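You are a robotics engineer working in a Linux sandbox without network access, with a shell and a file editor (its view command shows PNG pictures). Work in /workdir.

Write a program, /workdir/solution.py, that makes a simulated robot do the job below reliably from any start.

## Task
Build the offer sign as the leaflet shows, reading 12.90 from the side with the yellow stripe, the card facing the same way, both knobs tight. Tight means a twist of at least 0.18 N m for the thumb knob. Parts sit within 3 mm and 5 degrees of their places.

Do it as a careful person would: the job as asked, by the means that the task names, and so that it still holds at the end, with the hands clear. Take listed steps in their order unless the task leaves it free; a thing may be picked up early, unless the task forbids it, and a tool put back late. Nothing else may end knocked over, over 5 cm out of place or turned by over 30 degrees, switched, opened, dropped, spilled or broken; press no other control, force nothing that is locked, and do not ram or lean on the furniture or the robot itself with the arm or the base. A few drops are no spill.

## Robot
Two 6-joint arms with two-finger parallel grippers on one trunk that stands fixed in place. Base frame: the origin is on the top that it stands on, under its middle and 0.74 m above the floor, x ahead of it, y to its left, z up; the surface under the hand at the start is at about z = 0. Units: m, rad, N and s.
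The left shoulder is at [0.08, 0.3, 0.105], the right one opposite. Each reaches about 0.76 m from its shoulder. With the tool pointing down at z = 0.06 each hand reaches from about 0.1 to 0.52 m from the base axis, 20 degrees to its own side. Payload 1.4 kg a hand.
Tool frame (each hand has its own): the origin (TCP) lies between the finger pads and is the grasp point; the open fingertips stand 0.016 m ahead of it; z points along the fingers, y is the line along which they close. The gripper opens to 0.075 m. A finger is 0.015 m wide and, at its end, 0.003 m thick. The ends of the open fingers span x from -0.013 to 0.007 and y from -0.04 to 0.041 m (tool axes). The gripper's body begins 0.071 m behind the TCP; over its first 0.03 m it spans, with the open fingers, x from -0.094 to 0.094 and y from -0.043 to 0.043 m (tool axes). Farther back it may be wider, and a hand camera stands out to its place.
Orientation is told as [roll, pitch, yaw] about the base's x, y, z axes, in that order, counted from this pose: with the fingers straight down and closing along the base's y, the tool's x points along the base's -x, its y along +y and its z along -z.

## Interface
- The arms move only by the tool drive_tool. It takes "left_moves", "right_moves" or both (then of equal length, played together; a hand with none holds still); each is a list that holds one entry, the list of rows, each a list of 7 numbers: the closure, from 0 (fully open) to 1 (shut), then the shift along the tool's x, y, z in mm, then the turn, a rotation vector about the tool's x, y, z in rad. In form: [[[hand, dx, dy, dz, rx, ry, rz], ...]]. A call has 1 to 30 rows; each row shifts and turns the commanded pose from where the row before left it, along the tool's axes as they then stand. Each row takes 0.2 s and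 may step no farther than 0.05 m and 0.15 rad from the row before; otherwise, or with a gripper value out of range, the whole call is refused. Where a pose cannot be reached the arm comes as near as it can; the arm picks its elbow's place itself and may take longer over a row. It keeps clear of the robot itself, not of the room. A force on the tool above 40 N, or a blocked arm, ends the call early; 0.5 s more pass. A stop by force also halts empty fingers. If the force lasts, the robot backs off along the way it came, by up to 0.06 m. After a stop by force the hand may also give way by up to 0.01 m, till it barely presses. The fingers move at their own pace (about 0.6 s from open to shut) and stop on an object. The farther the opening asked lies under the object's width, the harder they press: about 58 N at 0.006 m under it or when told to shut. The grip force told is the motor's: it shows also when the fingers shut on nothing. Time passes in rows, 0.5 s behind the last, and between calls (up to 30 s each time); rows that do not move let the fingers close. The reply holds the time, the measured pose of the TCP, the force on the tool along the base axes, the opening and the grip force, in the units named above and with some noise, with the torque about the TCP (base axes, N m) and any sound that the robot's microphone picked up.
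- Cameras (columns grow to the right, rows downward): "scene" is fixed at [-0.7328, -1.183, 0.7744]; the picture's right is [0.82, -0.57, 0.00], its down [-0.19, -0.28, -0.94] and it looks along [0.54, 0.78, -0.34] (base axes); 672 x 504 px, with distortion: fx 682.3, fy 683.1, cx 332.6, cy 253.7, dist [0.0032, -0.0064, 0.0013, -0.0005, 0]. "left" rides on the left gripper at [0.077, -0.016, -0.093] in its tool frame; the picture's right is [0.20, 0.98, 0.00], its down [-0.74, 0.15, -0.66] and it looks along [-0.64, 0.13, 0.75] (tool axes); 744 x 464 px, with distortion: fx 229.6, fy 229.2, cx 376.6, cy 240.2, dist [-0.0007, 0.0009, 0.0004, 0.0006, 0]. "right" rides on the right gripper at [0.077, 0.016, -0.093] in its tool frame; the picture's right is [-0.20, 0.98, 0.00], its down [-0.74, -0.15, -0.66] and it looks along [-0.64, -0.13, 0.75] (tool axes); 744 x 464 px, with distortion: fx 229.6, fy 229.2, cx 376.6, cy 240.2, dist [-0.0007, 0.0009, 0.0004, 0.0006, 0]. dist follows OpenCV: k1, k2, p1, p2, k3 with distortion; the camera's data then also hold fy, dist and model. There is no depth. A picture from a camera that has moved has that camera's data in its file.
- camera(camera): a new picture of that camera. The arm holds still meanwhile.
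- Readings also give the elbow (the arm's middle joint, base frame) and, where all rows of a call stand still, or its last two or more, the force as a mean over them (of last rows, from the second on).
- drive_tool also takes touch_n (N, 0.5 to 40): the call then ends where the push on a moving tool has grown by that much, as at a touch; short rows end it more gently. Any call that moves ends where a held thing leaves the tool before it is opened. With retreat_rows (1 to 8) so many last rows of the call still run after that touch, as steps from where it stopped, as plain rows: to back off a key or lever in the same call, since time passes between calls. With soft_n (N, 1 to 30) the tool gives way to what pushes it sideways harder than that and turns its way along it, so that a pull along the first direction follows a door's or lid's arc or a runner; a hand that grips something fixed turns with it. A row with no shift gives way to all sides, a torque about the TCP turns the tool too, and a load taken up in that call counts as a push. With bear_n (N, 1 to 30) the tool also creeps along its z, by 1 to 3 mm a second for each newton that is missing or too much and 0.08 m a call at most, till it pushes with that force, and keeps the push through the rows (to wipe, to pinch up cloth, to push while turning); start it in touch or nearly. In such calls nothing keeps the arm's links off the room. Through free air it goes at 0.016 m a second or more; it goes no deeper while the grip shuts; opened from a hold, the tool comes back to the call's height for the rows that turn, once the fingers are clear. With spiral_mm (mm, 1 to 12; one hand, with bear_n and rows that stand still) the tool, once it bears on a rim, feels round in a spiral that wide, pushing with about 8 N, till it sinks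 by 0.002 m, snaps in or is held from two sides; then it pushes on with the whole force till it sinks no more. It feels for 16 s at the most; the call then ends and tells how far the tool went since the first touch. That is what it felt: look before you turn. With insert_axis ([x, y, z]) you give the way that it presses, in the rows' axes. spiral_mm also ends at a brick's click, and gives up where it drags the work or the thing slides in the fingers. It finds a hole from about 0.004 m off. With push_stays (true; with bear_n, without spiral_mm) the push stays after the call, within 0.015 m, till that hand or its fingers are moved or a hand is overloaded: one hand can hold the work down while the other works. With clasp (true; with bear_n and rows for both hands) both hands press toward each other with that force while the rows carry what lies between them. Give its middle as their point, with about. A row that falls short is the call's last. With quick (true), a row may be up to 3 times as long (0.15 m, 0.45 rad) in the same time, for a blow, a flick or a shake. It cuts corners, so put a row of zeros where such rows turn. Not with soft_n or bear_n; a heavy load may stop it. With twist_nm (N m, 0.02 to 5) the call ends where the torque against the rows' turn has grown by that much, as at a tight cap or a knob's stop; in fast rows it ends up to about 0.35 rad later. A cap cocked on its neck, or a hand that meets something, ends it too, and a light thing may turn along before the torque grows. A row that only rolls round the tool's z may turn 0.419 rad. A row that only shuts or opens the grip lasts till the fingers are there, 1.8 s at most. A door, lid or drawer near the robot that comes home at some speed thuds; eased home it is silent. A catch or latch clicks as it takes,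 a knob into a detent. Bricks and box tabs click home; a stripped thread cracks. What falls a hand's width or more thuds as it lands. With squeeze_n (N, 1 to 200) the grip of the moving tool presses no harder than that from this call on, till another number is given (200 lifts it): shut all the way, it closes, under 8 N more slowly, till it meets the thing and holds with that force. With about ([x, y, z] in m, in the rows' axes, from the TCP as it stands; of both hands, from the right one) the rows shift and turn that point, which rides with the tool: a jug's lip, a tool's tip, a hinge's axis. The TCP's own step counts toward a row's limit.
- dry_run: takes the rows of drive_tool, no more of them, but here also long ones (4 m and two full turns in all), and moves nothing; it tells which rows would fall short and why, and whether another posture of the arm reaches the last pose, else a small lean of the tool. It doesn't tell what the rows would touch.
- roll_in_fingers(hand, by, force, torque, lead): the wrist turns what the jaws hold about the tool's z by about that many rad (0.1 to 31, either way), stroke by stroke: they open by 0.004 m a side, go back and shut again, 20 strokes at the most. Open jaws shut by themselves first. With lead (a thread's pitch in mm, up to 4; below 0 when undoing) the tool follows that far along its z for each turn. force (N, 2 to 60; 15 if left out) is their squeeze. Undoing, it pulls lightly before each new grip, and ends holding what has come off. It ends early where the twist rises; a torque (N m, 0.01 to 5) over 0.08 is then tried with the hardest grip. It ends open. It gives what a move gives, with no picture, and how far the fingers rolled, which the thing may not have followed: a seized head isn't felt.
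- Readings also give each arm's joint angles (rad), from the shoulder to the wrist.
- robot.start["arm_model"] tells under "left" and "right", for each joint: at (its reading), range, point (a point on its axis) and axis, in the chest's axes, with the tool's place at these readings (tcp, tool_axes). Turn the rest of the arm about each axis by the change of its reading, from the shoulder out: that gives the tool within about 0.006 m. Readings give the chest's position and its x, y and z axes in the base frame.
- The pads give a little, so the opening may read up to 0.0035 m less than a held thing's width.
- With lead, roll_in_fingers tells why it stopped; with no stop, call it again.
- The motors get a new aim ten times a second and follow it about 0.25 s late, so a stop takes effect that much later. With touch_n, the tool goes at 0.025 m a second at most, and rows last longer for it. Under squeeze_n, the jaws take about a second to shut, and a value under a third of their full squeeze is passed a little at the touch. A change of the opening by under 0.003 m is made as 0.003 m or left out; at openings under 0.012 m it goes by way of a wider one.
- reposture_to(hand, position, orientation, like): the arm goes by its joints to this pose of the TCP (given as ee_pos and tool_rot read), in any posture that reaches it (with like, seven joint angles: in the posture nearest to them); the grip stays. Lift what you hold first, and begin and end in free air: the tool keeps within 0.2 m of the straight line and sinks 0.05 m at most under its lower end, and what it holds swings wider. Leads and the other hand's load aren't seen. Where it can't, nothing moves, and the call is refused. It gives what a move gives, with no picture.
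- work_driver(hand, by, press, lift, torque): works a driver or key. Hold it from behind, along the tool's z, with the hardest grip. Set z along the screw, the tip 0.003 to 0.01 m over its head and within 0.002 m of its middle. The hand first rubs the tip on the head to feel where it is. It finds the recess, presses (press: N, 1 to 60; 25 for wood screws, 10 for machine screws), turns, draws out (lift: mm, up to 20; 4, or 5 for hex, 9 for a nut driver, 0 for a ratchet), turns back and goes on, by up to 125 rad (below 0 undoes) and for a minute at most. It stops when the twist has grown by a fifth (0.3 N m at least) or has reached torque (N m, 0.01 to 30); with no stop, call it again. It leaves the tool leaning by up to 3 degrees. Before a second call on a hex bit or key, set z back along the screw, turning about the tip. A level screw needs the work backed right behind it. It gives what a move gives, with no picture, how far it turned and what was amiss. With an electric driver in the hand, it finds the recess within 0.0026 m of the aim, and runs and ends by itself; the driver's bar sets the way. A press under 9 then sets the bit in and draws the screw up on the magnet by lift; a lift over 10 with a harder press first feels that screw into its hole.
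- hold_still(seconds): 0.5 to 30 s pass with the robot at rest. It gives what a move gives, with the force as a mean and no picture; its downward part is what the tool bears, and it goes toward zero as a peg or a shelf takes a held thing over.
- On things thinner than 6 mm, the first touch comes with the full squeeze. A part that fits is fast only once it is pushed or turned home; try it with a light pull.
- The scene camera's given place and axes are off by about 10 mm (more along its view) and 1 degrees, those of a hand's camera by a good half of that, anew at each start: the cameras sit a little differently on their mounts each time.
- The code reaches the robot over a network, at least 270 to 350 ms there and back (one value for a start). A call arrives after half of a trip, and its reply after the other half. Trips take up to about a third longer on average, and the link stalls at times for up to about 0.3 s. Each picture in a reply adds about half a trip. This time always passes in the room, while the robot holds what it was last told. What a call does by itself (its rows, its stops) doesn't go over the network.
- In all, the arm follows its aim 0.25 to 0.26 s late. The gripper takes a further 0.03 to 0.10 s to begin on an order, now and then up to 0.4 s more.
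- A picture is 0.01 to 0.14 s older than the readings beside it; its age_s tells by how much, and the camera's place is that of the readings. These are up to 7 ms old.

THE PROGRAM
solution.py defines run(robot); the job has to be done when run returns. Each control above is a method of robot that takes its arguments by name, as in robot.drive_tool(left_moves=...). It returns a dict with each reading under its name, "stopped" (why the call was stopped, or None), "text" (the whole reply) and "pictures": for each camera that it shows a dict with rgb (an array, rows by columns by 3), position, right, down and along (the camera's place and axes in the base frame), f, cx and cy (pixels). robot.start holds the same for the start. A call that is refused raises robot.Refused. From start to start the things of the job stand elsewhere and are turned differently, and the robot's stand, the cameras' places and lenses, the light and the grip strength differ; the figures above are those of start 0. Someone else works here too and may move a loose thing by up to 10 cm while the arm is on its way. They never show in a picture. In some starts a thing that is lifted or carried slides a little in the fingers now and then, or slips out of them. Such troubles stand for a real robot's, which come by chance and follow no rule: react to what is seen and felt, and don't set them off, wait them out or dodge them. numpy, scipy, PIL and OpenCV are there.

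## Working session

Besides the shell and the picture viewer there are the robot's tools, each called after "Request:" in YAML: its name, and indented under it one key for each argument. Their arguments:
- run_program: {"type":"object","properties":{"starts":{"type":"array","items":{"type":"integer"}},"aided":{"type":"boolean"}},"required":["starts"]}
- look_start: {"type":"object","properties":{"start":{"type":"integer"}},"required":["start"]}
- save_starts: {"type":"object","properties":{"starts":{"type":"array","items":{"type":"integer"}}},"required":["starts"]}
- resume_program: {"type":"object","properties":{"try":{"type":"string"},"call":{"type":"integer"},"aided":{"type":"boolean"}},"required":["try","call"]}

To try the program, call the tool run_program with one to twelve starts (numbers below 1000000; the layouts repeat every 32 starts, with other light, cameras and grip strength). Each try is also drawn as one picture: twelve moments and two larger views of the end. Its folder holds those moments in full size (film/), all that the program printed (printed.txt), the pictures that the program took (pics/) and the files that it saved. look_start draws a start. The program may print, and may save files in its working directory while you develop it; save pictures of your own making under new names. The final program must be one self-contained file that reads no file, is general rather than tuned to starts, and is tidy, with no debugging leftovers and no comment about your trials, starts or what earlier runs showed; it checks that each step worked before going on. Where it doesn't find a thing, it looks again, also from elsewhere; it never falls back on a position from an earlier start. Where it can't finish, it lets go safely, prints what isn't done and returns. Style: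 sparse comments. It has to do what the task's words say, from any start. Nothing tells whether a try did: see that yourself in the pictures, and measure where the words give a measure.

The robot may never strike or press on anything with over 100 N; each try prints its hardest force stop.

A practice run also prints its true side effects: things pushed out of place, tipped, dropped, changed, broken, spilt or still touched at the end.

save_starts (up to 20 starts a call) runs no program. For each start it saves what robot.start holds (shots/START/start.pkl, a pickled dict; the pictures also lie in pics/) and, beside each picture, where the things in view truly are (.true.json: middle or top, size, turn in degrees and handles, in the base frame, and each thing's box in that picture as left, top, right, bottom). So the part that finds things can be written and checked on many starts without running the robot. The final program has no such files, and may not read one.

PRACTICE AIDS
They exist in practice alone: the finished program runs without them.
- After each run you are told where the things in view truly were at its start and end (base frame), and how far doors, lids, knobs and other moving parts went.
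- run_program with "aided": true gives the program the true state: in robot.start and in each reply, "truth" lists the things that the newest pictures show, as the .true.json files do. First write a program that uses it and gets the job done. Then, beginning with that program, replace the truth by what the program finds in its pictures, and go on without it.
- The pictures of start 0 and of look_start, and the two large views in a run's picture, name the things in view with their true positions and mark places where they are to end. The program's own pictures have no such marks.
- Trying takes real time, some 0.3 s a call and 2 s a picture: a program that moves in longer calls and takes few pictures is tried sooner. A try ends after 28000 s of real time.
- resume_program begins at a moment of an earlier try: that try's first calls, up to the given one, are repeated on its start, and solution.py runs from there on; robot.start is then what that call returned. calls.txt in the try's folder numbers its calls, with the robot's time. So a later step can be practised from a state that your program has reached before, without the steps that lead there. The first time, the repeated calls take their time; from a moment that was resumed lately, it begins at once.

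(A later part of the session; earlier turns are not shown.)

View /workdir/view/a.png

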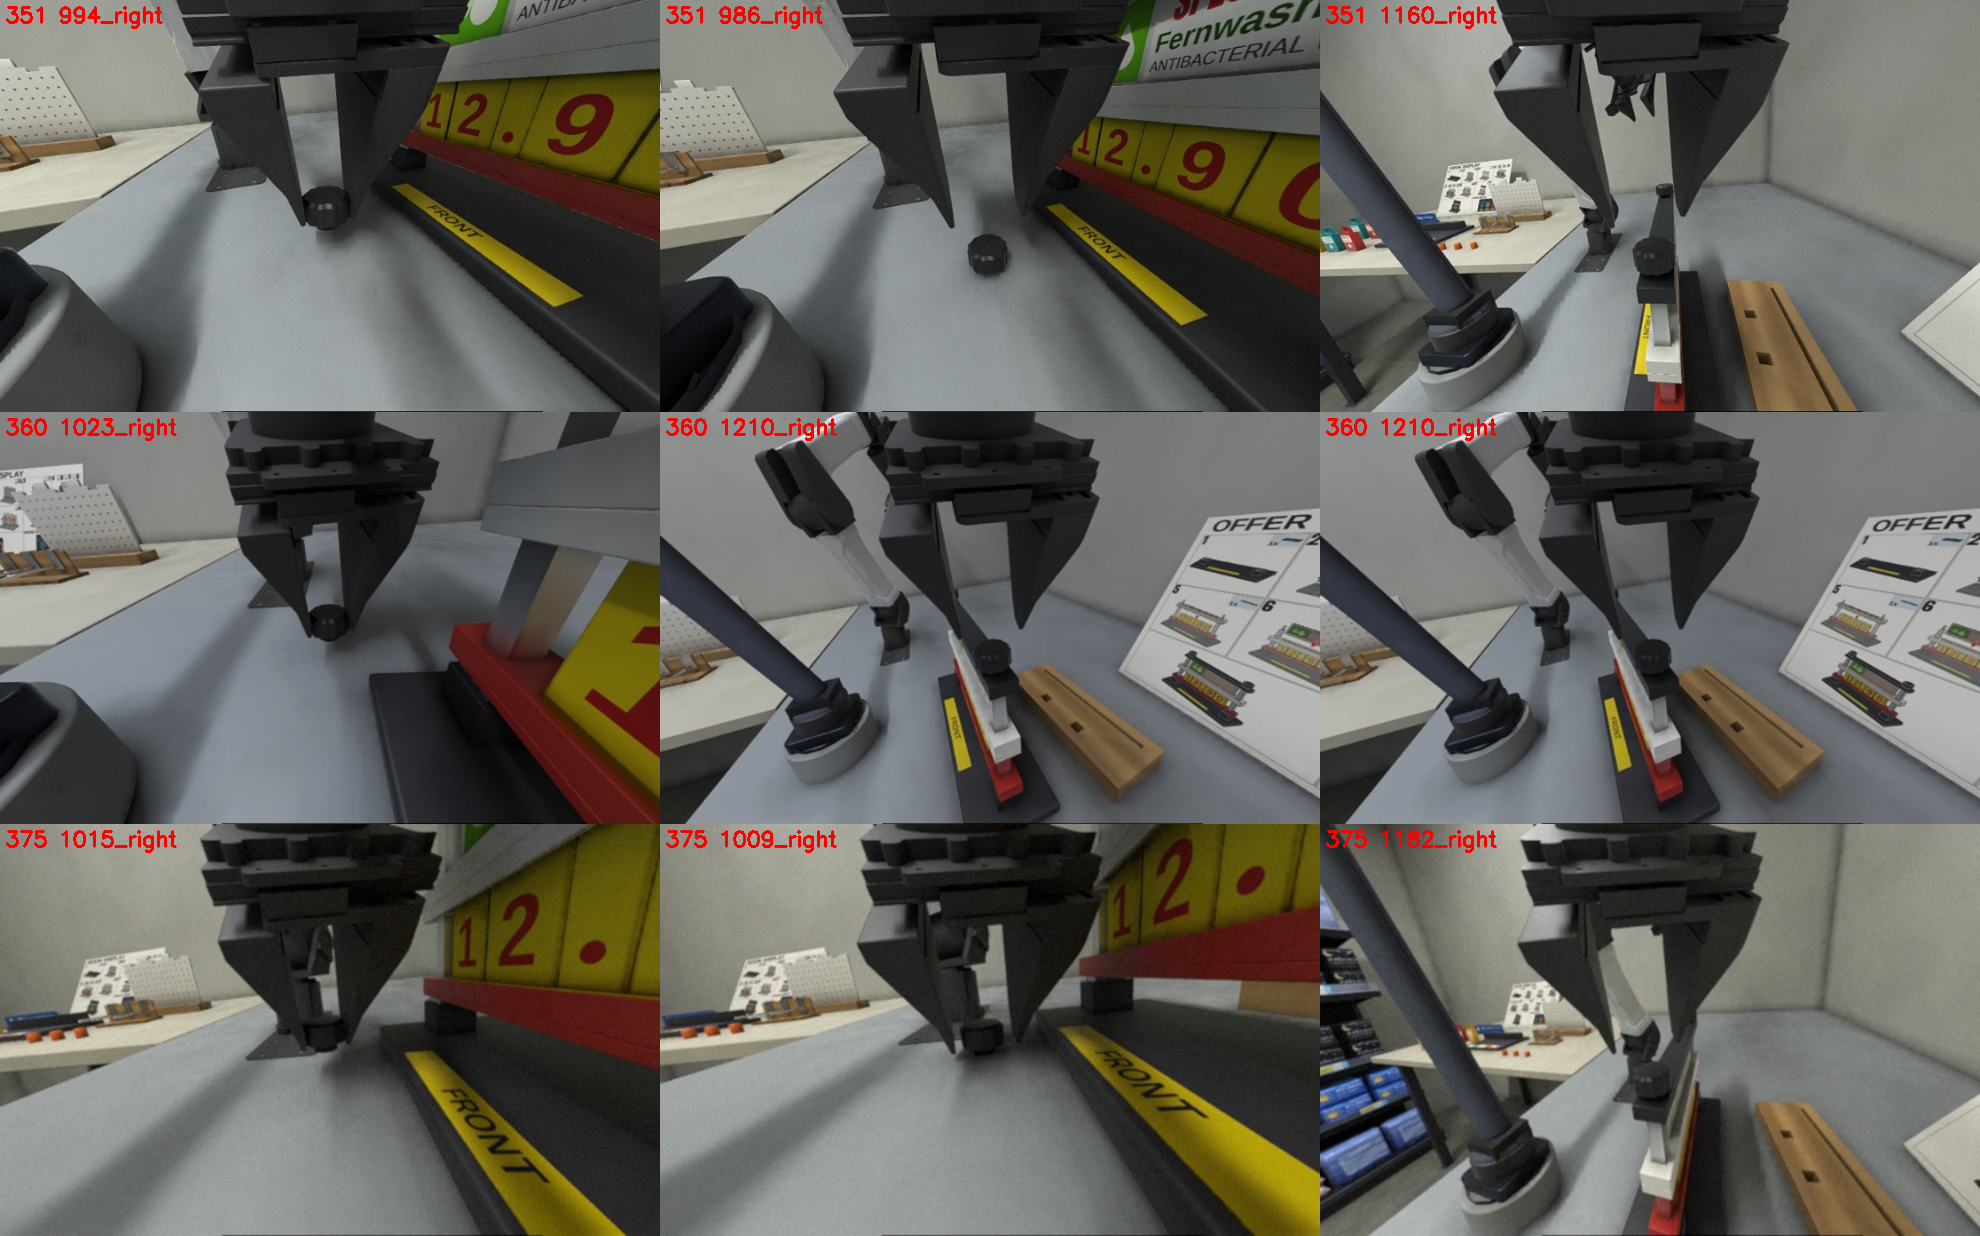

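```bash
cd /workdir && export OMP_NUM_THREADS=1 && ls runs/048_start375/film | tail -4 && cd dev && python - <<'E'
from off import *
def names(d): return sorted([f[:-4] for f in os.listdir(f'/workdir/runs/{d}/pics') if f.endswith('png')],key=lambda f:int(f.split('_')[0]))
def pic(d,n,size):
    im=cv2.resize(cv2.imread(f'/workdir/runs/{d}/pics/{n}.png')[::-1,::-1].copy(),size,interpolation=cv2.INTER_AREA);cv2.putText(im,(d[-3:]+' ')*(size[0]>300)+n[:6],(3,14),0,.5,(0,0,255),2);return im
ims=[]
for d in ('048_start360','048_start375'):
    fs=sorted(glob.glob(f'/workdir/runs/{d}/film/*'));im=cv2.imread(fs[11]);h,w=im.shape[:2]
    ims.append(cv2.resize(im[int(h*.3):int(h*.8),int(w*.2):int(w*.8)],(660,412),interpolation=cv2.INTER_CUBIC))
    N=names(d);runs=[k for k in range(8,len(N)-1) if len({n[-4:] for n in N[k-7:k+1]})==1 and N[k+1][-4:]!=N[k][-4:]]
    ims+=[pic(d,N[runs[-1]-1],(660,412)),pic(d,N[runs[-1]],(660,412))]
sheet(ims,3)
d='048_start346';N=names(d)[50:];print(len(N));sheet([pic(d,n,(200,125)) for n in N[::3]],10,'b')
E
```

```text
08_1338s.png
09_1650s.png
10_2143s.png
11_2579s.png
277
```

View /workdir/view/a.png

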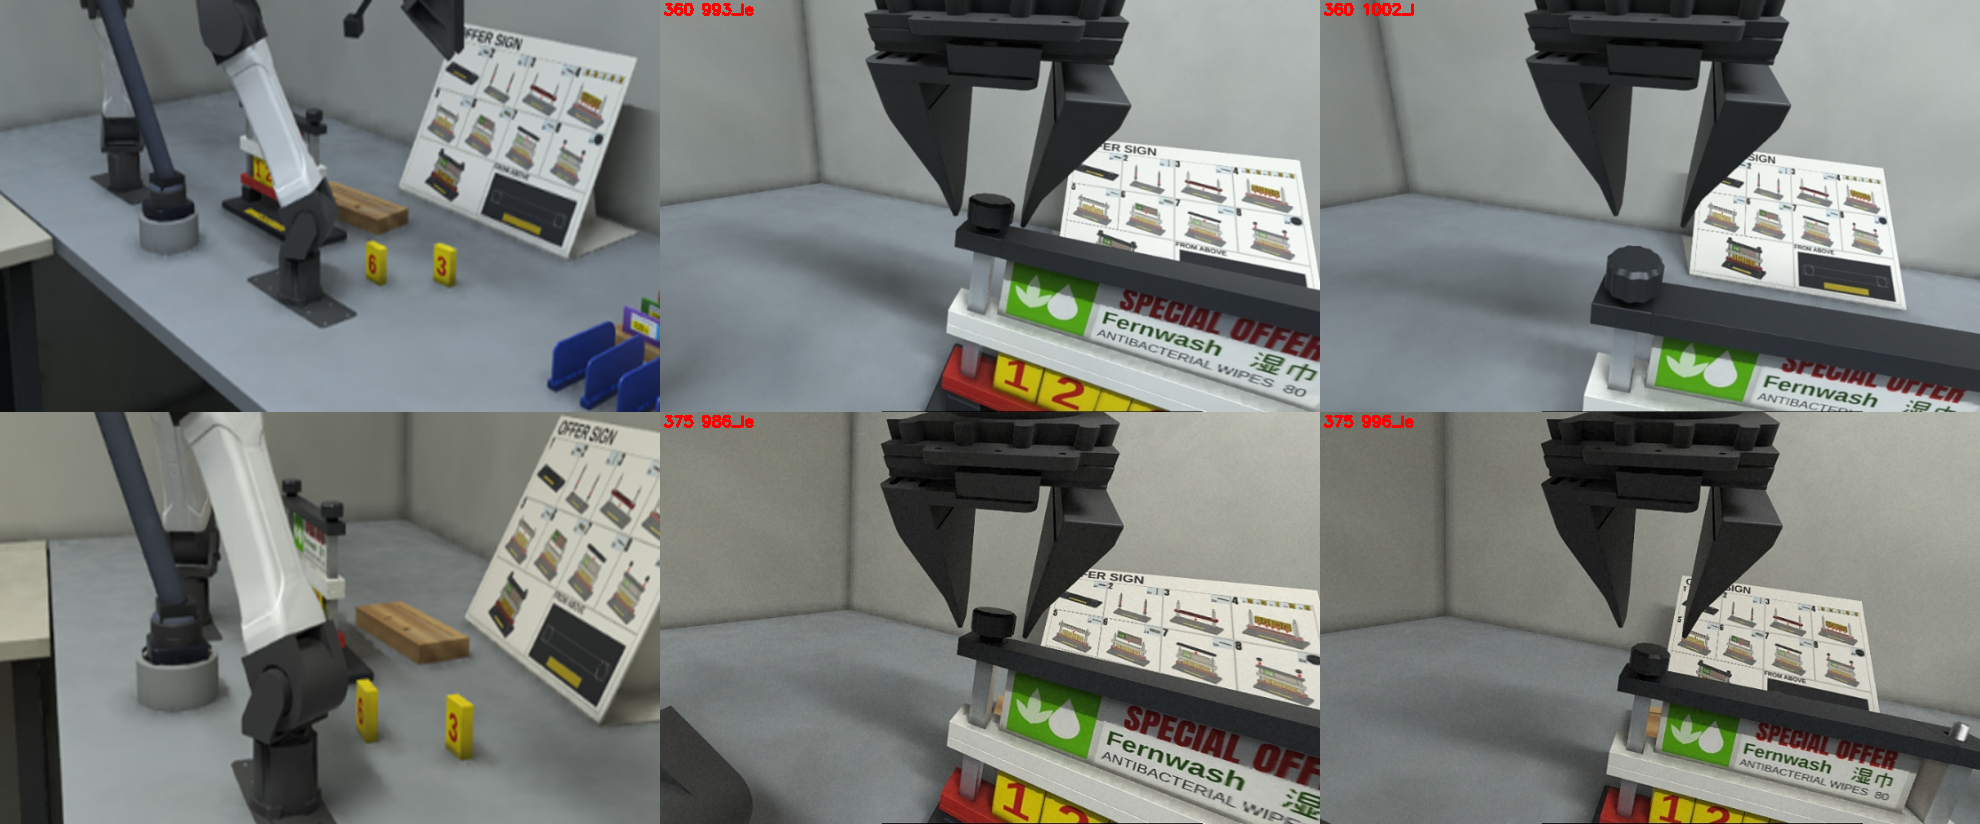

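View /workdir/view/b.png

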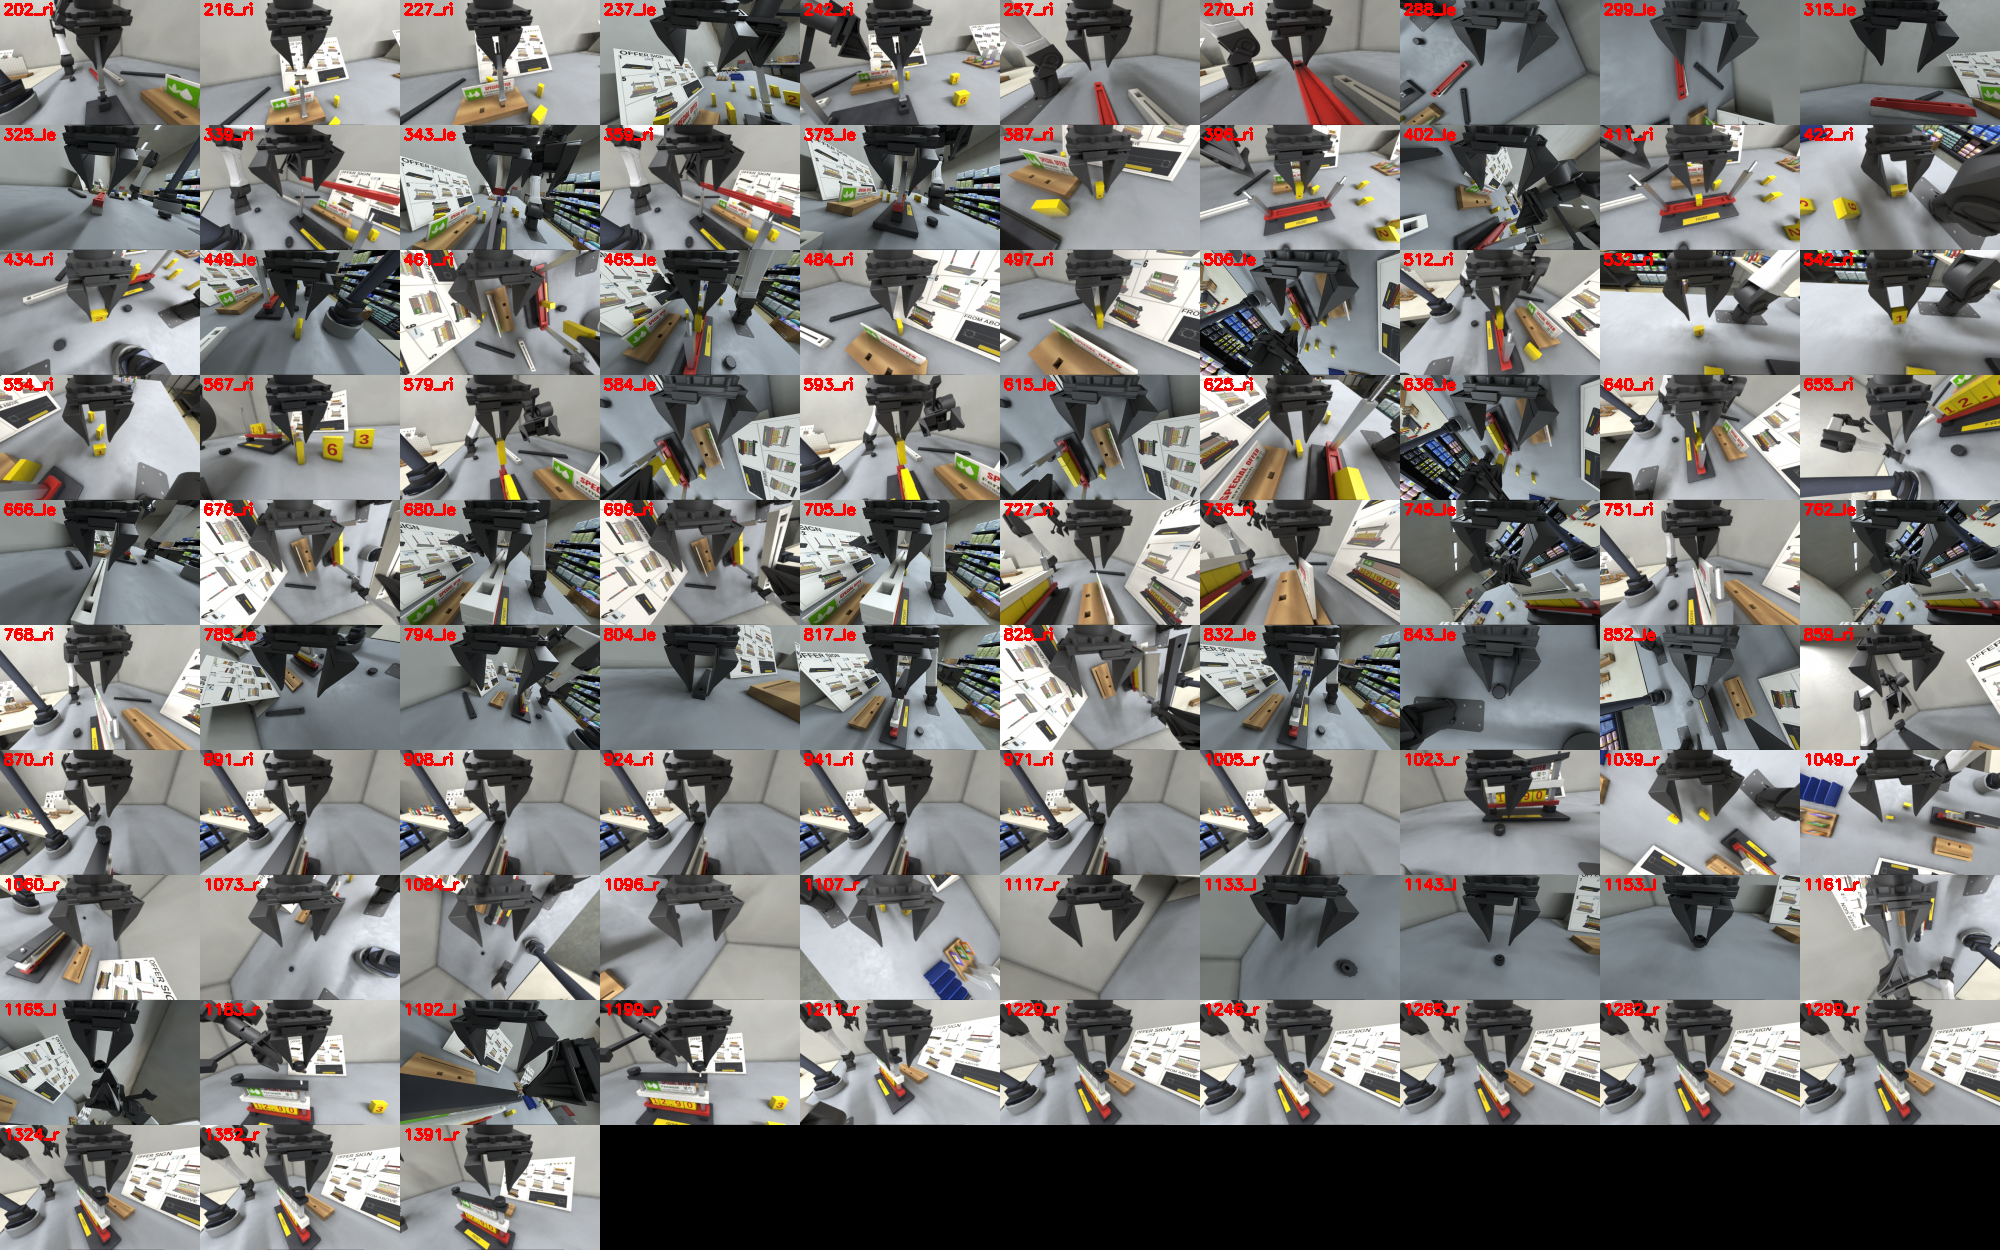

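```bash
cd /workdir && export OMP_NUM_THREADS=1 && grep -n "^import\|^from" solution.py; grep -n "open(\|pickle\|imread\|imwrite\|truth\|note(\|keep(" solution.py; grep -n "print(" solution.py; grep -n "#" solution.py | grep -v -- "-----"; cd dev && python - <<'E'
from off import *
def names(d): return sorted([f[:-4] for f in os.listdir(f'/workdir/runs/{d}/pics') if f.endswith('png')],key=lambda f:int(f.split('_')[0]))
def pic(d,n):
    im=cv2.resize(cv2.imread(f'/workdir/runs/{d}/pics/{n}.png')[::-1,::-1].copy(),(490,306),interpolation=cv2.INTER_AREA);cv2.putText(im,d[-3:]+' '+n,(3,14),0,.5,(0,0,255),2);return im
a,b='048_start375','048_start346'
sheet([pic(a,n) for n in names(a) if 997<=int(n.split('_')[0])<=1050][:12]+[pic(b,n) for n in names(b) if 1023<=int(n.split('_')[0])][:4],4)
E
```

```text
2:import copy
3:import itertools
4:from collections import namedtuple
5:from contextlib import suppress
6:from functools import cache, cached_property, partial
8:import cv2
9:import numpy as np
10:from scipy.linalg import block_diag
11:from scipy.optimize import linear_sum_assignment
12:from scipy.spatial.transform import Rotation
3014:                print(f"Not done: taking the {arm.name} hand away")
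3024:        print("The sign is built.")
3026:        print(f"Not done: {', '.join(name for name, _ in steps)} ({error})")
148:# Rows of an arm's calibration: per joint an offset, a drift, sag under weight, play against the
149:# travel, play under weight and a gain; then the mount's and the camera's six small errors.
1173:# The walls and the neighbouring kit, and what is assumed until the table has been looked over,
1174:# all in the frame of the sign's base.
1179:# The robot may refuse to bring these balls together.
1304:        # Near an end the way may be as narrow as it is there, but only toward what makes it narrow.
1549:# Postures of the left arm, high and close to its shoulder, for use before anything is known.
1774:# The pen strokes of the figures, in mm from the middle of a tile's face.
2059:# The hand reaches farthest where it leans until its camera nearly meets the table.
2732:# How far past the thing's middle and under its top the fingertips go, their push, the stroke's length and a cost.
2735:# A stroke's angles off the line to the shoulder; the hand's swings, pitches and rolls; the least room for the hand.
```

View /workdir/view/a.png

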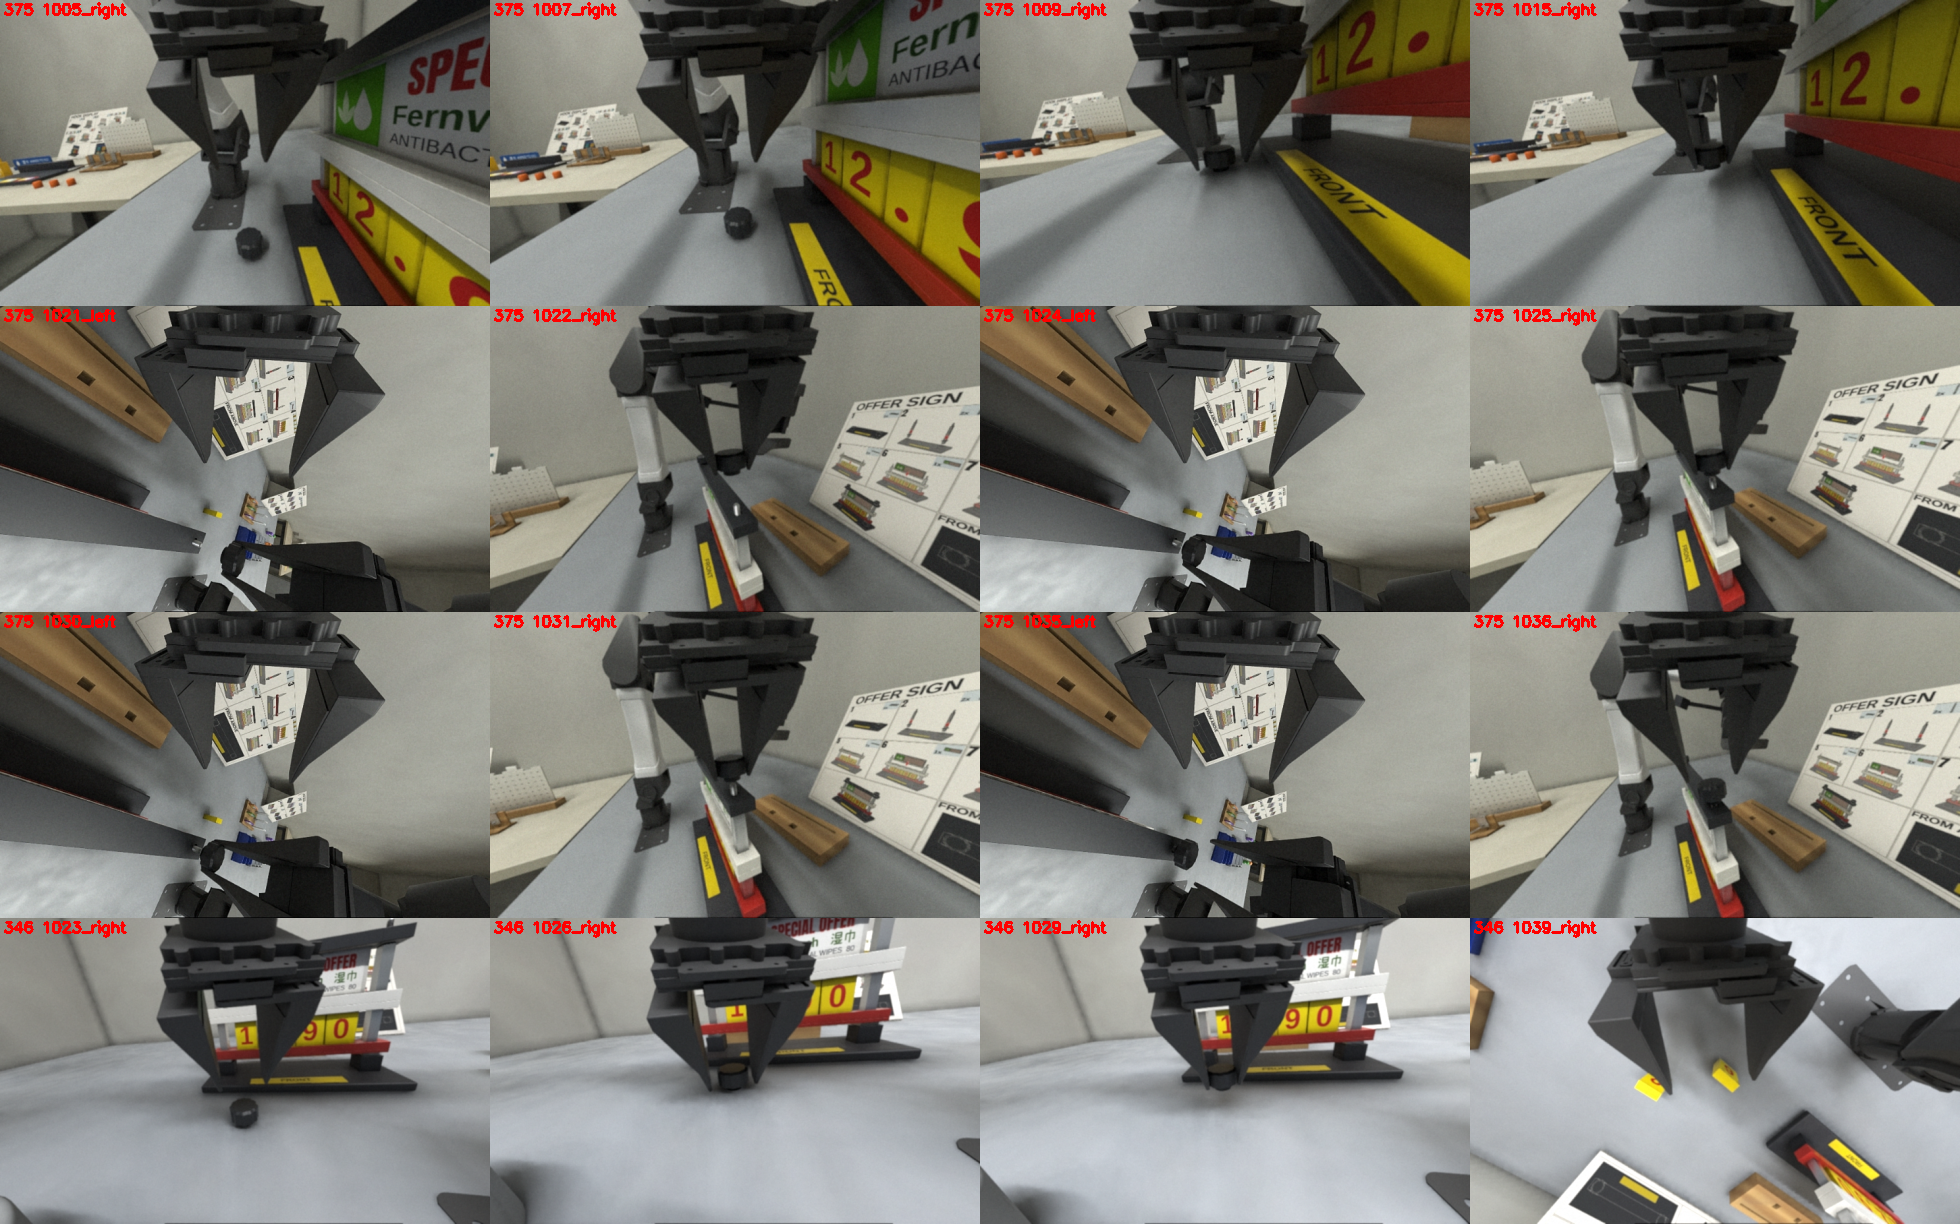

